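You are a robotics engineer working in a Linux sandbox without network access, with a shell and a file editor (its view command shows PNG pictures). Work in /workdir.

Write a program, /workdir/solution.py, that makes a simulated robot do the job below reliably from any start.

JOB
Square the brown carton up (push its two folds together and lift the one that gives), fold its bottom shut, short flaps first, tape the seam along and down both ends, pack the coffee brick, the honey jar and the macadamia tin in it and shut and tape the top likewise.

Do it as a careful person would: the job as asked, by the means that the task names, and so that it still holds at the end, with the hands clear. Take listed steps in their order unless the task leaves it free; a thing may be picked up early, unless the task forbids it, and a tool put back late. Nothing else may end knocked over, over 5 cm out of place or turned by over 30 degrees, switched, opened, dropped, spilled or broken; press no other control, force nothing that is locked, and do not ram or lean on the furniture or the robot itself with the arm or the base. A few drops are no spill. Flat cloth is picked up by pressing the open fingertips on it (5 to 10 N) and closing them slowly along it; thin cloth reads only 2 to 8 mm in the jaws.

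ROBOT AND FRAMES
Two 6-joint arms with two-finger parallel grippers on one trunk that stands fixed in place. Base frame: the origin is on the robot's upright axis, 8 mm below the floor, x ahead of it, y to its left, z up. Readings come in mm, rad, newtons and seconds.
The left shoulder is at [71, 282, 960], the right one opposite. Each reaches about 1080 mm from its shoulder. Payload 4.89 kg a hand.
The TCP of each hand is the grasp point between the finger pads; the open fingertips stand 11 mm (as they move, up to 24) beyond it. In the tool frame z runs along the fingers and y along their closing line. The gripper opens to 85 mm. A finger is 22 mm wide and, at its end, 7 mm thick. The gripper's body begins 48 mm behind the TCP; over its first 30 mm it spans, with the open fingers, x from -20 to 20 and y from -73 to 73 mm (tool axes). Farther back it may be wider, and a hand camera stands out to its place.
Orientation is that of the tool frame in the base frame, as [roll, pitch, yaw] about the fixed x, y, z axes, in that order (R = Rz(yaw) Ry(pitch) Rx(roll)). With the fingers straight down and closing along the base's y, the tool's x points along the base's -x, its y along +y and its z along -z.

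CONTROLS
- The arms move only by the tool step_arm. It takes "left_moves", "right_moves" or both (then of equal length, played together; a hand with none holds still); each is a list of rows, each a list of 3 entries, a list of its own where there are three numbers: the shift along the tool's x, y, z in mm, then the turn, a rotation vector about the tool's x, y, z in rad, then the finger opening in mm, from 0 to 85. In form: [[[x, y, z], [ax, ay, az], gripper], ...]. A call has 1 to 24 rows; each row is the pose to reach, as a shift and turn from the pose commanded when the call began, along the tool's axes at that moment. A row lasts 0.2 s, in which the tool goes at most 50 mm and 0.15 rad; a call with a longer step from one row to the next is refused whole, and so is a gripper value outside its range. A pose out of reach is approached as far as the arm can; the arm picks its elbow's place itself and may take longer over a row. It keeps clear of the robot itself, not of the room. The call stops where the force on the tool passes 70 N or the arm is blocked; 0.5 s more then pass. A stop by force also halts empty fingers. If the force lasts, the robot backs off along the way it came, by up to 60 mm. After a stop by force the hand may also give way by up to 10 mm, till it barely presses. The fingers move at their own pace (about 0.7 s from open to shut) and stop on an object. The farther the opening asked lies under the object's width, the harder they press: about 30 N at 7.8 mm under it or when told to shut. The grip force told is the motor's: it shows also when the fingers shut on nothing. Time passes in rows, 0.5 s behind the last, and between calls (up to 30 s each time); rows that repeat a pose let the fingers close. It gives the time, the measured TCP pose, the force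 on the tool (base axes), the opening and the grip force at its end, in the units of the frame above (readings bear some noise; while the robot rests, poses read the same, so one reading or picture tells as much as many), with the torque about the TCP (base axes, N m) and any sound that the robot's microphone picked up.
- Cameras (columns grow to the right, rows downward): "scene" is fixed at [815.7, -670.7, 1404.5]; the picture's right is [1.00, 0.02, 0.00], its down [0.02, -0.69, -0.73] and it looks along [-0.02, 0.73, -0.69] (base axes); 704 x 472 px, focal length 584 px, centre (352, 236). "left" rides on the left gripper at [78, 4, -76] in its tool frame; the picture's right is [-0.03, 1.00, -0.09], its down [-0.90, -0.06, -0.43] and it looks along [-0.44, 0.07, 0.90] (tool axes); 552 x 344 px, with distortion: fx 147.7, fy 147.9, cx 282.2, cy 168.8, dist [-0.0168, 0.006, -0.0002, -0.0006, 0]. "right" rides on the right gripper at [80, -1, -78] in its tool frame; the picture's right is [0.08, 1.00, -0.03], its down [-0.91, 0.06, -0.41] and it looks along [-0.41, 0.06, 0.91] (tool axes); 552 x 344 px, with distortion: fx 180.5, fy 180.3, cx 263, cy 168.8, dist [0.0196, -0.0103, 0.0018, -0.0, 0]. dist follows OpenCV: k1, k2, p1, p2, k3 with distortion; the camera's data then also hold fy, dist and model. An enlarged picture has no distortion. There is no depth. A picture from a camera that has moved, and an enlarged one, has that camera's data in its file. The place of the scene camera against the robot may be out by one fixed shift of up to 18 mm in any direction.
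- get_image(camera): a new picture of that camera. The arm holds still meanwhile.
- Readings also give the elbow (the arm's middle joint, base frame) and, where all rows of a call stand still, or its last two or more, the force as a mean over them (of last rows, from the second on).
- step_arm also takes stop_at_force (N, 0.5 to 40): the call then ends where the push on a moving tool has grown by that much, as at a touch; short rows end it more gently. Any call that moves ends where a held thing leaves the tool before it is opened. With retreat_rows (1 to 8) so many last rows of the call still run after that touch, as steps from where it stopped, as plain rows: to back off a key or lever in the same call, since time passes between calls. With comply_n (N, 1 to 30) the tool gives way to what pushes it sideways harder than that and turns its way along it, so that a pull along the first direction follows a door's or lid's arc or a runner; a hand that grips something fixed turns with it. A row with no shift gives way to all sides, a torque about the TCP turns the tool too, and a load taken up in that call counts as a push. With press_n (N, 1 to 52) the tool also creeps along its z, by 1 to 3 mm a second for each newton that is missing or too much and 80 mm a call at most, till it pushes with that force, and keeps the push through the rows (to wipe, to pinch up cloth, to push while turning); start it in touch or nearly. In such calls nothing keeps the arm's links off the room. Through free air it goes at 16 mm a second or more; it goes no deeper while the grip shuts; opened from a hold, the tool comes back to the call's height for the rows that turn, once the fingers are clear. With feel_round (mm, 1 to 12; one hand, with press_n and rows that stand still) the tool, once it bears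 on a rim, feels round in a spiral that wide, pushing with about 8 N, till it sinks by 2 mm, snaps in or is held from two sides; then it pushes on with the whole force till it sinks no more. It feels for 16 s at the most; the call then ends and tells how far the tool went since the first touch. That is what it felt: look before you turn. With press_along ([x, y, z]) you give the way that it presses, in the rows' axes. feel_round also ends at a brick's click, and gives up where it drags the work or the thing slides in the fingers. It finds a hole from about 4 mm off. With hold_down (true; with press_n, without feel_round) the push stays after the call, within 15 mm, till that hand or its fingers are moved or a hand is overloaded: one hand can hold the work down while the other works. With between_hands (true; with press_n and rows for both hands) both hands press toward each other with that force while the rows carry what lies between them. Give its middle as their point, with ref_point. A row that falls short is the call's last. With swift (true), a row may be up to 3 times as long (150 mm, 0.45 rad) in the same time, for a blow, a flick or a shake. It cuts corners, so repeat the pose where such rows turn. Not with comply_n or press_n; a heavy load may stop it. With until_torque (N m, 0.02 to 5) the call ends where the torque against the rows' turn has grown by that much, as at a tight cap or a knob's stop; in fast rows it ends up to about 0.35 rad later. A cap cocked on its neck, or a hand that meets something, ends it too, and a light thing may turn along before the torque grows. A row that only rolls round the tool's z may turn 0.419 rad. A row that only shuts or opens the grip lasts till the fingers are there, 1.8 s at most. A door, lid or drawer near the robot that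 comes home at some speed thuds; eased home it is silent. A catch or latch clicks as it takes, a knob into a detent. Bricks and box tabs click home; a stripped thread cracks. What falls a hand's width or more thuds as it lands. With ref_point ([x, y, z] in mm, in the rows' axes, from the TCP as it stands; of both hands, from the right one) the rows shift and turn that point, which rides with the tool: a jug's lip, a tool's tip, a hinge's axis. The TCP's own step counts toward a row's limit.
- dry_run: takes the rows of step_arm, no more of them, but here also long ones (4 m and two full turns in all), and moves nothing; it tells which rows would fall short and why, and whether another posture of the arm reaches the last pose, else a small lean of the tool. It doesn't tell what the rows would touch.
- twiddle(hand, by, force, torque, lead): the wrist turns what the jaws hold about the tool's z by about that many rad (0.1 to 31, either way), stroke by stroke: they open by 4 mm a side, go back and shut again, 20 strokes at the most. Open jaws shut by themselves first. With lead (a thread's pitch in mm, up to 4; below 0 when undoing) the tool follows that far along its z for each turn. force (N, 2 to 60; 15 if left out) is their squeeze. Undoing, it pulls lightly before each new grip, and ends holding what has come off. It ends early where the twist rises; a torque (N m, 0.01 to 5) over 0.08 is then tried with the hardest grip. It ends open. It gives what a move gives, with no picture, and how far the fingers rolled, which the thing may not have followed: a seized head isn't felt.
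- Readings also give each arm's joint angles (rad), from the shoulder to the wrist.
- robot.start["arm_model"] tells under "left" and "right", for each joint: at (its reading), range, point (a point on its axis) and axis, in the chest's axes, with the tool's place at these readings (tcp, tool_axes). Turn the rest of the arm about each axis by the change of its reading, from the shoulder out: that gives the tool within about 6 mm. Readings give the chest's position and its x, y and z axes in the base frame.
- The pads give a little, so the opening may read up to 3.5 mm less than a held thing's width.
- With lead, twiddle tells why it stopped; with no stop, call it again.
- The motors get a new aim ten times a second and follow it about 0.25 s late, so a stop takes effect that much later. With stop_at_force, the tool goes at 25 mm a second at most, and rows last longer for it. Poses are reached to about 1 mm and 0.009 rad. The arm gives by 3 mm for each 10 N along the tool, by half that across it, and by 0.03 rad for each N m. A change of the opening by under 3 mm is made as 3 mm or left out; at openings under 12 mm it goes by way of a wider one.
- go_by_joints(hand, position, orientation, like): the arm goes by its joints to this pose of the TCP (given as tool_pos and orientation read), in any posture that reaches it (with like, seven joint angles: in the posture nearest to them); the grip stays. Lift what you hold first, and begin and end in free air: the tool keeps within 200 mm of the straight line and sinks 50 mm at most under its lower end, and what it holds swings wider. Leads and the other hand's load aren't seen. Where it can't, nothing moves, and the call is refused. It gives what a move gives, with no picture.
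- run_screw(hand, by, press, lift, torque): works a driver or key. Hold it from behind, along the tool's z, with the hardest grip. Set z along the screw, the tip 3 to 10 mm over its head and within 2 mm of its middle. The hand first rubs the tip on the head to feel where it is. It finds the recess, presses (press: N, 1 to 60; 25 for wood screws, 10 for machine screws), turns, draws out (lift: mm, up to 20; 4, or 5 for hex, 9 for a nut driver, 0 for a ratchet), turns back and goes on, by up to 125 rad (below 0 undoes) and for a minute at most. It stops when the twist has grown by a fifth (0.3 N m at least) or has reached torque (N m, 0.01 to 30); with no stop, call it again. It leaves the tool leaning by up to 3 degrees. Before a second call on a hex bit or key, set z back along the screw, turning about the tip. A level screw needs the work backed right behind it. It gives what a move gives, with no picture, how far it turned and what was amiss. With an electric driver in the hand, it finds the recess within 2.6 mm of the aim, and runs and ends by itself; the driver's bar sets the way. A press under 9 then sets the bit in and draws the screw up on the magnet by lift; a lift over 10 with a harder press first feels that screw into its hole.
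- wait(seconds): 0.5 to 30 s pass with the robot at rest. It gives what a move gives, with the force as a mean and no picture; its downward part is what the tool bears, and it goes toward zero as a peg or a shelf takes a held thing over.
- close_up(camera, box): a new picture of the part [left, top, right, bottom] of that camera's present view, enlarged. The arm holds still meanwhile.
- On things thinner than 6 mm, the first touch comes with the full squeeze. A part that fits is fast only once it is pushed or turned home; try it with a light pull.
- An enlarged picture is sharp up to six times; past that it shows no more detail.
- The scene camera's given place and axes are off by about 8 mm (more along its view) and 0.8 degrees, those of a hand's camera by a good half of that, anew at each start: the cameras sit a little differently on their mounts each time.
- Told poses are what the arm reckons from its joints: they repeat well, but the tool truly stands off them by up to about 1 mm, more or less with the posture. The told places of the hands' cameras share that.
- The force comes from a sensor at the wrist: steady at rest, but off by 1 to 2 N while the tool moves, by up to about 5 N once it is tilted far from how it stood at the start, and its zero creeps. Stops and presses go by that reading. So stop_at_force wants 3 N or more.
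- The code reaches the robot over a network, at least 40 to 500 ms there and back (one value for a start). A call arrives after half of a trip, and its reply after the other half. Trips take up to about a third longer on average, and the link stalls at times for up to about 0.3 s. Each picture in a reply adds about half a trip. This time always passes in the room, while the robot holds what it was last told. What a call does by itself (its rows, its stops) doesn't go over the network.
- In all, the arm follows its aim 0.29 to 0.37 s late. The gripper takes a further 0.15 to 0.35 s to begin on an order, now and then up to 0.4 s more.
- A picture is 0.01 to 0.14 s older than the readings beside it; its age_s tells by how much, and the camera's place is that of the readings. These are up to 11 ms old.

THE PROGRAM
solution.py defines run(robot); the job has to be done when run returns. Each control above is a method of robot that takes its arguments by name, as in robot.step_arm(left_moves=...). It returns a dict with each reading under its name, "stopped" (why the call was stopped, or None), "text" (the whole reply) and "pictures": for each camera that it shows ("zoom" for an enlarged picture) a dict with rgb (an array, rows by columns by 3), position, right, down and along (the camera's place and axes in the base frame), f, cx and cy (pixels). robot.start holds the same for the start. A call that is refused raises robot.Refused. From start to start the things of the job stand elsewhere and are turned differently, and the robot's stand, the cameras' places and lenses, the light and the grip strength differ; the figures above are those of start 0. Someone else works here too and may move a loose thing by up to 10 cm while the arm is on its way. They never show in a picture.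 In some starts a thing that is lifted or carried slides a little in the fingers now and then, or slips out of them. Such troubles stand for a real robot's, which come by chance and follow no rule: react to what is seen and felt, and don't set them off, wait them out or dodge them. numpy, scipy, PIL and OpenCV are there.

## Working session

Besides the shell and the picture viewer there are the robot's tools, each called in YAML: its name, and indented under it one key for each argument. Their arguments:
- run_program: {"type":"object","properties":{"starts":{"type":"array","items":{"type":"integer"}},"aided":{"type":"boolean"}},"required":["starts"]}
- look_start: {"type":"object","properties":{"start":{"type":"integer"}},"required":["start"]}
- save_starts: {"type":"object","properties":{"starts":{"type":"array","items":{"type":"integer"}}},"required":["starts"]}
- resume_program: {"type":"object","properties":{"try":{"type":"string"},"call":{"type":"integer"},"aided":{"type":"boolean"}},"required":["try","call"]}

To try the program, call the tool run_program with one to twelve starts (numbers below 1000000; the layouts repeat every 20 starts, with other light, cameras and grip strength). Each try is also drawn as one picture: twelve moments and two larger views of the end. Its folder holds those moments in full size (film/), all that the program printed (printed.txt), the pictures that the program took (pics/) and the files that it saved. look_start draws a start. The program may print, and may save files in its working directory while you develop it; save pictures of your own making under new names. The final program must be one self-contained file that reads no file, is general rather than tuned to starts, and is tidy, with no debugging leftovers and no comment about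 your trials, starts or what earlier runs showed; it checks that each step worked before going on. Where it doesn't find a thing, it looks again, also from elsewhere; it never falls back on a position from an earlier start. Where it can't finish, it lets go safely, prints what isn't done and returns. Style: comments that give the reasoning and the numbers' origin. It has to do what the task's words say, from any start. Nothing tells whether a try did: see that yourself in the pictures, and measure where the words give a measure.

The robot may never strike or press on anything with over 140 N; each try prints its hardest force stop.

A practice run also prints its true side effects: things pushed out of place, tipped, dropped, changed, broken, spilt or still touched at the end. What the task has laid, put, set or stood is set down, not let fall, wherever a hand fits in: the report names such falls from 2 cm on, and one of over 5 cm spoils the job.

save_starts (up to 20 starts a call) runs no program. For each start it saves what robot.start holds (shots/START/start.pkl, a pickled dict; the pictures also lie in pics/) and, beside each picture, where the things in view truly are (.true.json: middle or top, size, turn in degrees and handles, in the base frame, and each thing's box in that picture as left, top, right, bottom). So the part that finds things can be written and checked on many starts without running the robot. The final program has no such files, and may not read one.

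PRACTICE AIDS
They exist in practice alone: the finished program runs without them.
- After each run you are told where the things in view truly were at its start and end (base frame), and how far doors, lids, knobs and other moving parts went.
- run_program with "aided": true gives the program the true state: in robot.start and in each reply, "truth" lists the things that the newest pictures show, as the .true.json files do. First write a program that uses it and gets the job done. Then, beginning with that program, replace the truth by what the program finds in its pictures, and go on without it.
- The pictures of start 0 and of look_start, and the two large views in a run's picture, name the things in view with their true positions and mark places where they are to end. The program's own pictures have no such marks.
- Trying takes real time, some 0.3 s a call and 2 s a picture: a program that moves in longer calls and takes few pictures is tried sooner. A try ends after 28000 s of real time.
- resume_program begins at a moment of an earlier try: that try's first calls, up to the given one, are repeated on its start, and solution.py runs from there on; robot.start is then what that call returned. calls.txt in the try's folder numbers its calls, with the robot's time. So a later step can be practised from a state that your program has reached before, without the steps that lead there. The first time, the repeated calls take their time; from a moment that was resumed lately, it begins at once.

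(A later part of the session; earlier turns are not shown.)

```bash
cd /workdir && wc -l src/*.py dev/*.py && cat src/a_base.py
```

```text
   331 src/a_base.py
   120 src/b_things.py
    50 src/c_truth.py
   174 src/c_view.py
    85 src/c_vision.py
   731 src/d_job.py
    69 src/z_dev.py
    16 dev/cal.py
    52 dev/fake.py
    24 dev/geo.py
    32 dev/lay.py
   210 dev/lib.py
    10 dev/mk.py
    19 dev/mont.py
    14 dev/pics.py
     8 dev/rt.py
    11 dev/t1.py
    33 dev/t2.py
    25 dev/t3.py
    12 dev/t4.py
    50 dev/vt.py
  2076 total
"""Erect a flat carton, tape its bottom, pack three goods in it and tape its top.

Units are mm, newtons and degrees.  Work on the carton is written in its own frame: x along its
length towards the robot's right, y across it away from the robot, z up from the table.
"""
import re
from collections import Counter
from itertools import product
from typing import NamedTuple

import cv2
import numpy as np
from scipy.optimize import least_squares
from scipy.spatial.transform import Rotation

HANDS = ('left', 'right')
SIDE = {'left': -1, 'right': 1}  # the end of the carton that each hand works at
X, Y, Z = np.eye(3)


class Trouble(Exception):
    """A step did not work out."""


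class Slipped(Trouble):
    """The fingers missed a thing or lost it."""


# ---------------------------------------------------------------------------------- geometry

def vec(*values):
    return np.array(values, float)


def norm(v):
    return float(np.linalg.norm(v))


def unit(v):
    return v / norm(v)


def sin(degrees):
    return np.sin(np.radians(degrees))


def cos(degrees):
    return np.cos(np.radians(degrees))


def heading(v):
    return float(np.degrees(np.arctan2(v[1], v[0])))


def wrap(degrees, period=360):
    return (degrees + period / 2) % period - period / 2


def rot(axis, degrees):
    return Rotation.from_rotvec(unit(axis) * np.radians(degrees)).as_matrix()


def rotvec(matrix):
    return Rotation.from_matrix(matrix).as_rotvec()


def steps(first, last, most):
    """Even steps of at most `most`, from after `first` up to `last`."""
    return np.linspace(first, last, max(1, int(np.ceil(abs(last - first) / most))) + 1)[1:]


class Pose(NamedTuple):
    """A hand's TCP position, its orientation and its finger opening."""
    p: np.ndarray
    R: np.ndarray
    g: float

    def moved(self, shift):
        return self._replace(p=self.p + shift)

    def up(self, height):
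        return self.moved(height * Z)

    def back(self, distance):
        return self.moved(-distance * self.R[:, 2])

    def grip(self, opening):
        return self._replace(g=opening)

    def turned(self, turn, about):
        return Pose(about + turn @ (self.p - about), turn @ self.R, self.g)

    def distance(self, other):
        return norm(other.p - self.p) + 200 * norm(rotvec(self.R.T @ other.R))

    def towards(self, other, part):
        turn = Rotation.from_rotvec(part * rotvec(self.R.T @ other.R)).as_matrix()
        return Pose(self.p + part * (other.p - self.p), self.R @ turn, other.g)


class Place(NamedTuple):
    """An upright frame on the table.  Calling it takes a local point or pose to the base frame."""
    o: np.ndarray
    yaw: float

    @property
    def R(self):
        return rot(Z, self.yaw)

    def __call__(self, local):
        if isinstance(local, Pose):
            return Pose(self(local.p), self.R @ local.R, local.g)
        return self.o + np.asarray(local, float) @ self.R.T

    def local(self, point):
        return (point - self.o) @ self.R

    def shifted(self, x, y=0):
        return Place(self((x, y, 0)), self.yaw)

    def towards(self, other, part):
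        return Place(self.o + part * (other.o - self.o), self.yaw + part * wrap(other.yaw - self.yaw))


# ------------------------------------------------------------------------ the arms and hands

FINGER = 11  # half a finger's width


def attitude(camera, lean=0):
    """Fingers down, the camera on the side with that heading, the wrist leaning to that side."""
    return rot(Z, camera) @ rot(X, 180) @ rot(Y, -lean)


def finger_length(opening):
    """How far the fingertips stand beyond the TCP; the linkage draws them in as it opens."""
    return float(np.interp(opening, (0, 30, 45, 60, 75, 85), (24, 23.7, 22, 19, 15, 11.2)))


def tips_at(point, R, opening, edge=0):
    """The pose with the fingertips at a point: their camera-side edge (1), the other (-1) or the middle."""
    return Pose(vec(*point) - R @ vec(edge * FINGER, 0, finger_length(opening)), R, opening)


def hand_points(pose):
    """Corners of the fingertips, the finger linkage, the camera and the block opposite to it."""
    half = pose.g / 2
    parts = [(x, half + 7, finger_length(pose.g)) for x in (-11, 11)] + [(x, half + 18, -20) for x in (-14, 14)]
    parts += [(x, half + 31, -48) for x in (-20, 20)] + [(x, 20, z) for x in (64, 98) for z in (-60, -94)] + [(-57, 20, -105)]
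    return pose.p + np.array([(x, side * y, z) for x, y, z in parts for side in (-1, 1)]) @ pose.R.T


# Link lengths from robot.start['arm_model']; the left arm mirrors the right one.
SHOULDER = {hand: vec(60, -420 * SIDE[hand], 960) for hand in HANDS}
ARM_LENGTH, WRIST_ASIDE, WRIST_LINK, HAND_LENGTH = 425 + 392, 134, 100, 242
MOST_ROLL = 172  # the last joint ends at 175 degrees either way


def wrist_link(hand, p, fingers):
    """Where the forearm ends (from the shoulder), and the direction of the link that follows it."""
    wrist = p - HAND_LENGTH * fingers - SHOULDER[hand]
    aside = np.degrees(np.arcsin(min(1, WRIST_ASIDE / norm(wrist[:2]))))
    across = rot(Z, heading(wrist) - SIDE[hand] * aside) @ Y
    link = unit(np.cross(fingers, across))
    return wrist - WRIST_LINK * link - (wrist @ across) * across, link


def roll_of(hand, pose):
    """The angle of the last joint in a pose."""
    link = wrist_link(hand, pose.p, pose.R[:, 2])[1]
    return heading((-link @ pose.R[:, 0], link @ pose.R[:, 1]))


def rolled(hand, p, fingers, roll):
    """The orientation with the fingers pointing that way and the last joint at that angle."""
    link = wrist_link(hand, p, fingers)[1]
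    return np.column_stack([-link, np.cross(link, fingers), fingers]) @ rot(Z, roll)


def stretch(hand, pose):
    """How straight the arm is in a pose: 1 is the end of its reach."""
    return norm(wrist_link(hand, pose.p, pose.R[:, 2])[0]) / ARM_LENGTH


def reachable(hand, *poses):
    return all(stretch(hand, pose) < 0.985 and abs(roll_of(hand, pose)) < MOST_ROLL for pose in poses)


def within_reach(hand, pose):
    """A pose in free air, drawn level towards the shoulder as far as it has to be."""
    while stretch(hand, pose) > 0.98:
        pose = pose.moved(5 * unit((SHOULDER[hand] - pose.p) * (1, 1, 0)))
    return pose


# Row lengths.  A stop takes effect 0.3 s late and the arm is about 3 N/mm stiff, so only at
# the slow pace does a touch that was not expected stay harmless.
FAST, STEADY, SLOW = 48, 24, 8


class Arms:
    """Moves both hands through poses in the base frame and keeps the newest readings."""

    def __init__(self, robot):
        self.robot = robot
        self.readings = dict(robot.start)
        self.heard = []
        self.holding = {}  # the least width of what each hand holds
        self.aim = {hand: self.pose(hand) for hand in HANDS}  # where each hand is meant to be
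        self.sent = dict(self.aim)  # what the robot's rows count from: a stop resets it for both hands

    def call(self, control, **arguments):
        try:
            reply = getattr(self.robot, control)(**arguments)
        except self.robot.Refused as refusal:
            raise Trouble(str(refusal)) from refusal
        self.readings.update(reply)
        for line in re.findall(r'^heard:(.*)$', reply['text'], re.M):
            self.heard += re.findall(r'\w+', line)
        return reply

    def pose(self, hand):
        R = Rotation.from_euler('xyz', self.readings[hand + '_orientation']).as_matrix()
        opening = float(np.clip(self.readings[hand + '_grip_width'], 0, 85))
        return Pose(vec(*self.readings[hand + '_tool_pos']), R, opening)

    def force(self, hand):
        return vec(*self.readings[hand + '_wrist_force'])

    def rows(self, ways, pace):
        """Cut the ways into rows; both hands pass their n-th waypoints together."""
        rows, here = [], dict(self.aim)
        most_turn = min(0.145, pace / 130)
        for i in range(max(map(len, ways.values()))):
            goal = {hand: way[i] if i < len(way) else here[hand] for hand, way in ways.items()}
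            need = max(max(norm(goal[h].p - here[h].p) / pace, norm(rotvec(here[h].R.T @ goal[h].R)) / most_turn)
                       for h in HANDS)
            count = max(1, int(np.ceil(need)))
            rows += [{h: here[h].towards(goal[h], (k + 1) / count) for h in HANDS} for k in range(count)]
            here = goal
        return rows

    def move(self, left=(), right=(), pace=FAST, touch=None):
        """Go through the waypoints; with `touch`, only until that force is felt, and tell whether it was."""
        ways = {'left': list(left), 'right': list(right)}
        rows = self.rows(ways, pace)
        while rows:
            batch = rows[:24]
            arguments = {} if touch is None else {'stop_at_force': touch}
            for hand, (p, R, _) in self.sent.items():
                arguments[hand + '_moves'] = [
                    [(R.T @ (row[hand].p - p)).tolist(), rotvec(R.T @ row[hand].R).tolist(), float(row[hand].g)]
                    for row in batch]
            reply = self.call('step_arm', **arguments)
            why = reply['stopped'] or ('out of reach' in reply['text'] and 'a pose is out of reach')
            if not why:
                self.aim, self.sent, rows = dict(batch[-1]), dict(batch[-1]), rows[24:]
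                self.check_holds()
                continue
            done = int(np.argmin([sum(row[h].distance(self.pose(h)) for h in HANDS) for row in batch]))
            self.sent = {hand: self.pose(hand).grip(batch[done][hand].g) for hand in HANDS}
            self.aim.update({hand: self.sent[hand] for hand in HANDS if ways[hand]})
            self.check_holds()
            if 'held thing' in why:  # also told when a finger leaves card that it only pressed on
                rows = rows[min(done + 1, len(rows) - 1):] if pace < FAST / 2 else rows[done:]
            elif touch and reply['stopped']:
                return True
            else:
                raise Trouble(why)
        return False

    def ease(self, **ways):
        """Go through waypoints near things, and stop at a touch that was not meant."""
        if self.move(pace=5, touch=15, **ways):
            raise Trouble('a hand met something on its way')

    def feel(self, hand, goal):
        """Go towards a pose until something bears the hand; it stays there, and its pose is told."""
        if not self.move(pace=3, touch=4, **{hand: [goal]}):
            raise Trouble(f'the {hand} hand found nothing to rest on')
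        self.aim[hand] = goal.up(self.pose(hand).p[2] - goal.p[2])
        return self.aim[hand]

    def check_holds(self):
        for hand, width in list(self.holding.items()):
            if self.pose(hand).g < width:
                del self.holding[hand]
                raise Slipped(f'the {hand} hand is empty')

    def swing(self, hand, goal, start=None):
        """A straight way to a pose on which the last joint turns round the side where it has no end stop."""
        start = start or self.aim[hand]
        rolls = roll_of(hand, start), roll_of(hand, goal)
        way = []
        for part in np.arange(1, 6) / 6:
            p = start.towards(goal, part).p
            fingers = unit((1 - part) * start.R[:, 2] + part * goal.R[:, 2])
            way.append(Pose(p, rolled(hand, p, fingers, np.interp(part, (0, 1), rolls)), goal.g))
        return way + [goal]

    def travel(self, **goals):
        self.move(**{hand: self.swing(hand, goal) for hand, goal in goals.items()})

    def set_grip(self, hand, opening):
        """Open or shut the fingers in place and tell the opening that they come to."""
        self.move(**{hand: [self.aim[hand].grip(opening)] * 2})
        return self.pose(hand).g

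    def grasp(self, hand, width, squeeze):
        """Shut the fingers by `squeeze` under a thing's width; from now on, losing it raises Slipped."""
        self.holding[hand] = width - 5  # the pads give up to 3.5 mm
        self.set_grip(hand, width - squeeze)

    def release(self, hand, opening):
        self.holding.pop(hand, None)
        self.set_grip(hand, opening)

    def press(self, hands, way, newtons, zero, limit, stiffness=3.5):
        """Creep that way until each hand pushes with that force over its `zero` reading.

        Unlike a stop by force this leaves the other hand's hold alone.
        """
        start = dict(self.aim)
        for _ in range(20):
            missing = {hand: newtons + (self.force(hand) - zero[hand]) @ way for hand in hands}
            if all(abs(lack) < 0.7 + 0.1 * newtons for lack in missing.values()):
                return
            if any((self.aim[hand].p - start[hand].p) @ way > limit for hand in hands):
                raise Trouble('there is nothing to press on')
            self.move(pace=SLOW, **{hand: [self.aim[hand].moved(way * np.clip(lack / stiffness, -5, 5))]
                                    for hand, lack in missing.items()})
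```

```bash
cd /workdir && cat src/b_things.py src/c_view.py
```

```text
# -------------------------------------------------------------------------------- the things

# The carton as measured with the hands.  Flat, it runs from its left fold over the hinge between
# the lower walls to its right fold.  Erected, sizes go to the middle of the 4 mm board.
FLAT_LENGTH, FLAT_WIDTH, FLAT_HEIGHT = 360, 252, 12
LONG_WALL, SHORT_WALL, BOARD = 210, 150, 4
HALF_LENGTH, HALF_WIDTH, WALL_HEIGHT, FLAP = 107, 77, 102, 75


class Stance(NamedTuple):
    """A way that the erected carton stands."""
    middle: float  # height of the middle of its walls
    top: float  # height of the rectangle that shows from above
    near: float  # that rectangle's sides
    far: float
    lines: tuple = ()  # the creases or the tape's edges along it


TUBE = Stance(77, 157, -126, 126, (-50, 50))
OPEN_ON_FLAPS = Stance(127, 251, -77, 77)
SHUT_ON_FLAPS = Stance(127, 180, -78, 78, (-24, 24))
ON_SIDE = Stance(77, 157, -126, 52, (-50,))
OPEN_ON_BOTTOM = Stance(53, 177, -77, 77)
SHUT_ON_BOTTOM = Stance(53, 106, -78, 78, (-24, 24))


class Thing(NamedTuple):
    """A block or an upright cylinder on the table."""
    name: str
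    length: float
    width: float
    height: float
    round: bool = False
    place: Place = None

    def fallen(self):
        return self._replace(length=self.height, height=self.width, round=False)

    def distance(self, points):
        """How far points lie outside its footprint."""
        xy = np.abs(self.place.local(np.atleast_2d(points))[:, :2])
        if self.round:
            return np.hypot(*xy.T) - self.width / 2
        return np.hypot(*np.maximum(xy - (self.length / 2, self.width / 2), 0).T)


BRICK = Thing('coffee brick', 100, 50, 50)
JAR = Thing('honey jar', 51, 51, 66, True)
TIN = Thing('macadamia tin', 55, 55, 58, True)
GOODS = {good.name: good for good in (BRICK, TIN, JAR)}

# The hand's ways into the carton, as (x, y, lift, camera heading).  It is 136 mm wide and, with its
# camera, 155 mm deep, and the opening is 150 by 210: it has most room, 10 mm a side, at 30 to 35
# degrees to the length.  Once inside, it turns the brick further across to leave the ends free.
WAYS_IN = {
    BRICK.name: ((10, 5, 190, -145), (10, 5, 40, -145), (10, 18, 20, -122)),
    TIN.name: ((-64, 13, 190, -30), (-64, 13, 20, -30)),
    JAR.name: ((-10, -13, 190, 150), (35, -13, 120, 150), (64, -13, 70, 150), (64, -13, 20, 150)),
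}

# The tape gun lies on its plate.  Its frame: x from the handle to the roller, y to the side where
# the tape comes off, z up; the origin is under the middle of its outline.
GUN_HEIGHT, GUN_HANDLE = 58, 22
GUN_OUTLINE = np.array([(-153, -31, 0), (-153, -9, 0), (-2, 45, 0), (36, 62, 0), (74, 45, 0), (154, -40, 0), (150, -63, 0)])
GUN_GRIP, GUN_TAIL = vec(-54, -20, 29), vec(-128, -20, 29)
GUN_ROLLER, ROLLER_RADIUS = vec(141.5, -50.5, 29), 12.5
# Taken at 45 degrees, the handle's tail rests against the palm, so the heavy head cannot droop.
GUN_HOLD = attitude(0, -45)


class Shape(NamedTuple):
    """How a thing looks from above, in its own frame."""
    height: float  # of the face that shows most
    period: float  # the turn after which it looks the same; 0 for any
    solids: list  # the corners of its convex parts
    rims: list  # further edges
    paint: tuple = None  # the solids' hues against the table's, where they differ

    @property
    def radius(self):
        return np.linalg.norm(np.vstack(self.solids + self.rims)[:, :2], axis=1).max()


def oblong(left, right, near, far, *heights):
    return vec(*[(x, y, z) for z in heights for x, y in ((left, near), (right, near), (right, far), (left, far))])


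def circle(x, y, radius, *heights):
    return vec(*[(x + radius * cos(a), y + radius * sin(a), z) for z in heights for a in range(0, 360, 12)])


PAINTS = {BRICK.name: (0.5, 0.12), JAR.name: (-0.08, -0.3), TIN.name: (0.3, 0.42)}
RED = (-0.55, 0.25)


def good_shape(good):
    whole, x, y = GOODS[good.name], good.length / 2, good.width / 2
    if good.round:
        return Shape(good.height, 0, [circle(0, 0, y, 0, good.height)], [circle(0, 0, y, good.height)], PAINTS[good.name])
    if whole.round:
        return Shape(y, 180, [circle(-y, 0, y, -x, x) @ rot(Y, -90)], [], PAINTS[good.name])
    return Shape(good.height, 180, [oblong(-x, x, -y, y, 0, good.height)], [oblong(-x, x, -y, y, good.height)], PAINTS[good.name])


def carton_shape(stance):
    outline = (-HALF_LENGTH - 1, HALF_LENGTH + 1, stance.near, stance.far)
    rims = [oblong(*outline, stance.top)] + [oblong(*outline[:2], y, y, stance.top) for y in stance.lines]
    return Shape(stance.top, 180, [oblong(*outline, 0, stance.top)], rims)


FLAT_SHAPE = Shape(10, 360, [oblong(-180, 180, -126, 126, 10)],
                   [oblong(-180, 180, -50, 50, 10), oblong(-33, -27, 52, 126, 12), oblong(-33, -27, -126, -52, 12)])
HUB, HUB_RADIUS = vec(36, 7.5, 54), 36.8
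HANDLE, ROLL = oblong(-153, -25, -31, -9, 12, 46), circle(36, 7.5, 55, 53)
PLATE = vec((-60, -35, 58), (145, -56, 58), (147, -44, 58), (40, 30, 58), (-60, 20, 58))
MIRROR = vec(1, -1, 1)
GUN_SHAPE = Shape(52, 360, [circle(*HUB[:2], HUB_RADIUS, HUB[2]), HANDLE], [ROLL], RED)
UPTURNED_GUN_SHAPE = Shape(52, 360, [HANDLE * MIRROR], [ROLL * MIRROR, PLATE * MIRROR], RED)


# ------------------------------------------------------------------------------------ seeing

class View:
    """A picture without distortion, and its camera, set right by a shift and a turn in its own axes."""

    def __init__(self, picture, correction=np.zeros(6)):
        axes = np.column_stack([picture[axis] for axis in ('right', 'down', 'along')])
        self.picture = picture
        self.p = picture['position'] + axes @ correction[:3]
        self.R = axes @ Rotation.from_rotvec(correction[3:], degrees=True).as_matrix()
        self.centre = vec(picture['cx'], picture['cy']) - 0.5  # as an index into the array

    def pixels(self, points):
        seen = (points - self.p) @ self.R
        return self.centre + self.picture['f'] * seen[..., :2] / np.maximum(seen[..., 2:], 1)

    def rays(self, pixels):
        rays = np.insert(pixels - self.centre, 2, self.picture['f'], axis=-1) @ self.R.T
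        return rays / np.linalg.norm(rays, axis=-1, keepdims=True)

    def onto(self, z, points):
        """Where the lines of sight through points meet a level plane."""
        return self.p + (points - self.p) * (z - self.p[2]) / (points[..., 2:] - self.p[2])

    def colours(self, points):
        """Logarithms of the colours at a grid of points, so that light and colour cast only add to them."""
        pixels = np.clip(self.pixels(points), -9, 9999).astype(np.float32)
        spacing = np.median(np.linalg.norm(pixels[1:, 1:] - pixels[:-1, :-1], axis=2))
        image = cv2.GaussianBlur(np.log(self.picture['rgb'] + np.float32(8)), None, np.clip(spacing / 3, 0.7, 2))
        return cv2.remap(image, pixels, None, cv2.INTER_LINEAR, borderValue=(np.nan,) * 3)


def grid(middle, reach, step):
    """Level points around a middle, with x along the columns and y along the rows."""
    count = int(reach / step)
    y, x = step * np.mgrid[-count:count + 1, -count:count + 1]
    return middle + np.dstack([x, y, 0 * x])


def track(views, middle):
    """Follow marks in the table's grain through the views; gives their pixels, and where each was found."""
    points, patch, reach = grid(middle, 200, 1), 16, 46
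    plans = [np.nan_to_num(view.colours(points).sum(axis=2)) for view in views]
    plans = [np.tanh(5 * (cv2.GaussianBlur(plan, None, 1) - cv2.GaussianBlur(plan, None, 4))) for plan in plans]
    marks = cv2.goodFeaturesToTrack(plans[-1][reach:-reach, reach:-reach], 300, 0.01, 12, blockSize=15)
    pixels, found = np.zeros((len(views), len(marks), 2)), np.zeros((len(views), len(marks)), bool)
    for (i, plan), (k, (x, y)) in product(enumerate(plans), enumerate(marks[:, 0].astype(int) + reach)):
        fits = cv2.matchTemplate(plan[y - reach:y + reach + 1, x - reach:x + reach + 1],
                                 plans[-1][y - patch:y + patch + 1, x - patch:x + patch + 1], cv2.TM_CCOEFF_NORMED)
        _, best, _, (column, row) = cv2.minMaxLoc(fits)
        pixels[i, k] = views[i].pixels(points[y + row + patch - reach, x + column + patch - reach])
        found[i, k] = best > 0.6
    kept = found.sum(axis=0) >= 4
    return pixels[:, kept], found[:, kept]


def calibrate(pictures, middle):
    """The correction of a camera with which its rays to each mark meet, and the table's height by them."""
    pixels, found = track([View(picture) for picture in pictures], middle)

    def meet(correction):
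        views = [View(picture, correction) for picture in pictures]
        rays = np.array([view.rays(seen) for view, seen in zip(views, pixels)])
        eyes = np.array([view.p for view in views])[:, None, :, None]
        across = (np.eye(3) - rays[..., None] * rays[..., None, :]) * found[..., None, None]
        marks = np.linalg.solve(across.sum(axis=0), (across @ eyes).sum(axis=0))
        return marks[:, 2, 0], (across @ (marks - eyes))[..., 0]

    correction = np.zeros(6)
    for most in (4, 2, 2):
        if found.shape[1] < 10:
            raise Trouble('the table shows too little to set the cameras by')
        # The second part weighs the correction against the usual error of 4 mm and 0.4 degrees.
        correction = least_squares(lambda c: np.append(meet(c)[1], c / np.repeat((4, 0.4), 3)), correction, loss='soft_l1').x
        heights, misses = meet(correction)
        kept = np.abs(misses).max(axis=(0, 2)) < most
        pixels, found = pixels[:, kept], found[:, kept]
    heights = np.sort(heights[kept])  # many marks lie on the carton; the lowest layer is the table
    return correction, np.median(heights[np.abs(heights - heights[4]) < 4])


def hues(colours):
    """Green against red, and blue against green."""
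    return np.diff(colours, axis=-1)


def edge_field(colours):
    """Edges as vectors of the doubled angle, which near length 1 where they stand out of the grain."""
    planes = np.dstack([colours[..., 1], hues(colours)])
    slopes = cv2.Sobel(planes, -1, 1, 0) + 1j * cv2.Sobel(planes, -1, 0, 1)
    grain = np.nanmedian(np.abs(slopes), axis=(0, 1)) + 0.01
    doubled = np.nan_to_num((slopes / grain) ** 2).sum(axis=2)
    doubled /= np.abs(doubled) + SAT
    return cv2.GaussianBlur(np.dstack([doubled.real, doubled.imag]), None, 1)


def likeness(hue, paint):
    """From 0 to 1, how much hues (taken against the table's) are like a paint's."""
    ratio = hue @ (1, 1j) / complex(*paint or (0.14, 0))
    like = 2 * ratio.real - 2.5 * np.abs(ratio.imag) if paint else 2 - np.abs(ratio)
    return np.nan_to_num(np.clip(like, 0, 1)).astype(np.float32)


def stencils(view, shape, place, step, sides):
    """The edges and the area that a shape there shows, in the plane of its top; with or without its sides."""
    half = int(shape.radius * 1.2 / step + 30 / step)
    edges, area = np.zeros((2 * half + 1,) * 2 + (2,), np.float32), np.zeros((2 * half + 1,) * 2, np.float32)

    def flatten(points):
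        points = view.onto(place.o[2] + shape.height, place(points)) if sides else place(points)
        return ((points - place.o)[:, :2] / step + half).astype(np.float32)

    outlines = [cv2.convexHull(flatten(solid))[:, 0] for solid in shape.solids]
    for outline in outlines:
        cv2.fillConvexPoly(area, np.rint(outline).astype(np.int32), 1)
    for line in outlines + [flatten(rim) for rim in shape.rims]:
        for a, b in zip(line, np.roll(line, 1, axis=0)):
            doubled = 2 * (heading(b - a) + 90)
            cv2.line(edges, np.rint(16 * a).astype(int), np.rint(16 * b).astype(int), (cos(doubled), sin(doubled)), shift=4)
    return edges / np.linalg.norm(edges, axis=2).sum(), area / area.sum()


def match(view, wood, shape, near, reach, turns, step):
    """The places within reach of `near` where a shape fits best, as (score, place), best first."""
    pairs = [stencils(view, shape, near._replace(yaw=near.yaw + turn), step, reach < 150) for turn in turns]
    count = int(reach / step)
    colours = view.colours(grid(near.o + shape.height * Z, (count + len(pairs[0][0]) / 2) * step, step))
    if np.isnan(colours).mean() > 0.9:
        return []
    field = edge_field(colours)
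    scores = np.array([cv2.matchTemplate(field, edges, cv2.TM_CCORR) for edges, _ in pairs])
    painted = likeness(hues(colours) - wood, shape.paint)
    scores *= np.minimum(1, [0.2 + 1.5 * cv2.matchTemplate(painted, area, cv2.TM_CCORR) for _, area in pairs])
    points, best, peaks = grid(near.o, reach, step), scores.max(axis=0), []
    for _ in range(3):
        row, column = np.unravel_index(best.argmax(), best.shape)
        peaks.append((best[row, column], Place(points[row, column], near.yaw + turns[scores[:, row, column].argmax()])))
        best[np.linalg.norm(points - points[row, column], axis=2) < 30] = -1
    return peaks


def settle(view, wood, shape, near):
    """The score and the exact place of a shape that lies about there."""
    turns = np.unique(np.arange(-4, 5) * (shape.period > 0)) * 120 / shape.radius
    for score, place in match(view, wood, shape, near, 26, turns, 2)[:1]:
        for _, place in match(view, wood, shape, place, 3, turns / 4, 0.7)[:1]:
            return score, place
    return 0, near
SAT = 12


def gun_slip(view, hand):
    """The held gun's shift and pitch out of its proper hold, in its own axes, by the dark gap round its hub."""
    R = hand.R @ GUN_HOLD.T
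    points = grid(HUB - GUN_GRIP, 75, 0.5) @ R.T + hand.p
    red = np.nan_to_num(view.colours(points)[..., 0])
    gaps = np.minimum(cv2.morphologyEx(red, cv2.MORPH_BLACKHAT, np.ones((11, 11))), 0.15)
    ring = cv2.circle(np.zeros((201, 201), np.float32), (100, 100), round(2 * HUB_RADIUS), 1, 7)
    middle = vec(*cv2.minMaxLoc(cv2.matchTemplate(gaps, ring, cv2.TM_CCORR))[3]) + 100
    spokes = np.rint([circle(*middle, 2 * HUB_RADIUS + out, 0) for out in range(-10, 11)]).astype(int)
    darkest = cv2.Laplacian(red, -1, ksize=9)[spokes[..., 1], spokes[..., 0]].argmax(axis=0)
    columns, rows, _ = spokes[darkest, range(len(darkest))].T
    rays = (points[rows, columns] - view.p) @ R

    def misses(slip):
        pitch = rot(Y, slip[3])
        eye, along = ((view.p - hand.p) @ R - slip[:3]) @ pitch + GUN_GRIP - HUB, rays @ pitch
        radii = np.linalg.norm(eye - along * eye[2] / along[:, 2:], axis=1)
        return np.append(3 * (radii - HUB_RADIUS), slip / (5, 3, 3, 1.5))  # each against its usual size

    fit = least_squares(misses, np.zeros(4), loss='soft_l1')
    return fit.x if np.mean(np.abs(fit.fun) < 2) > 0.6 else None
```

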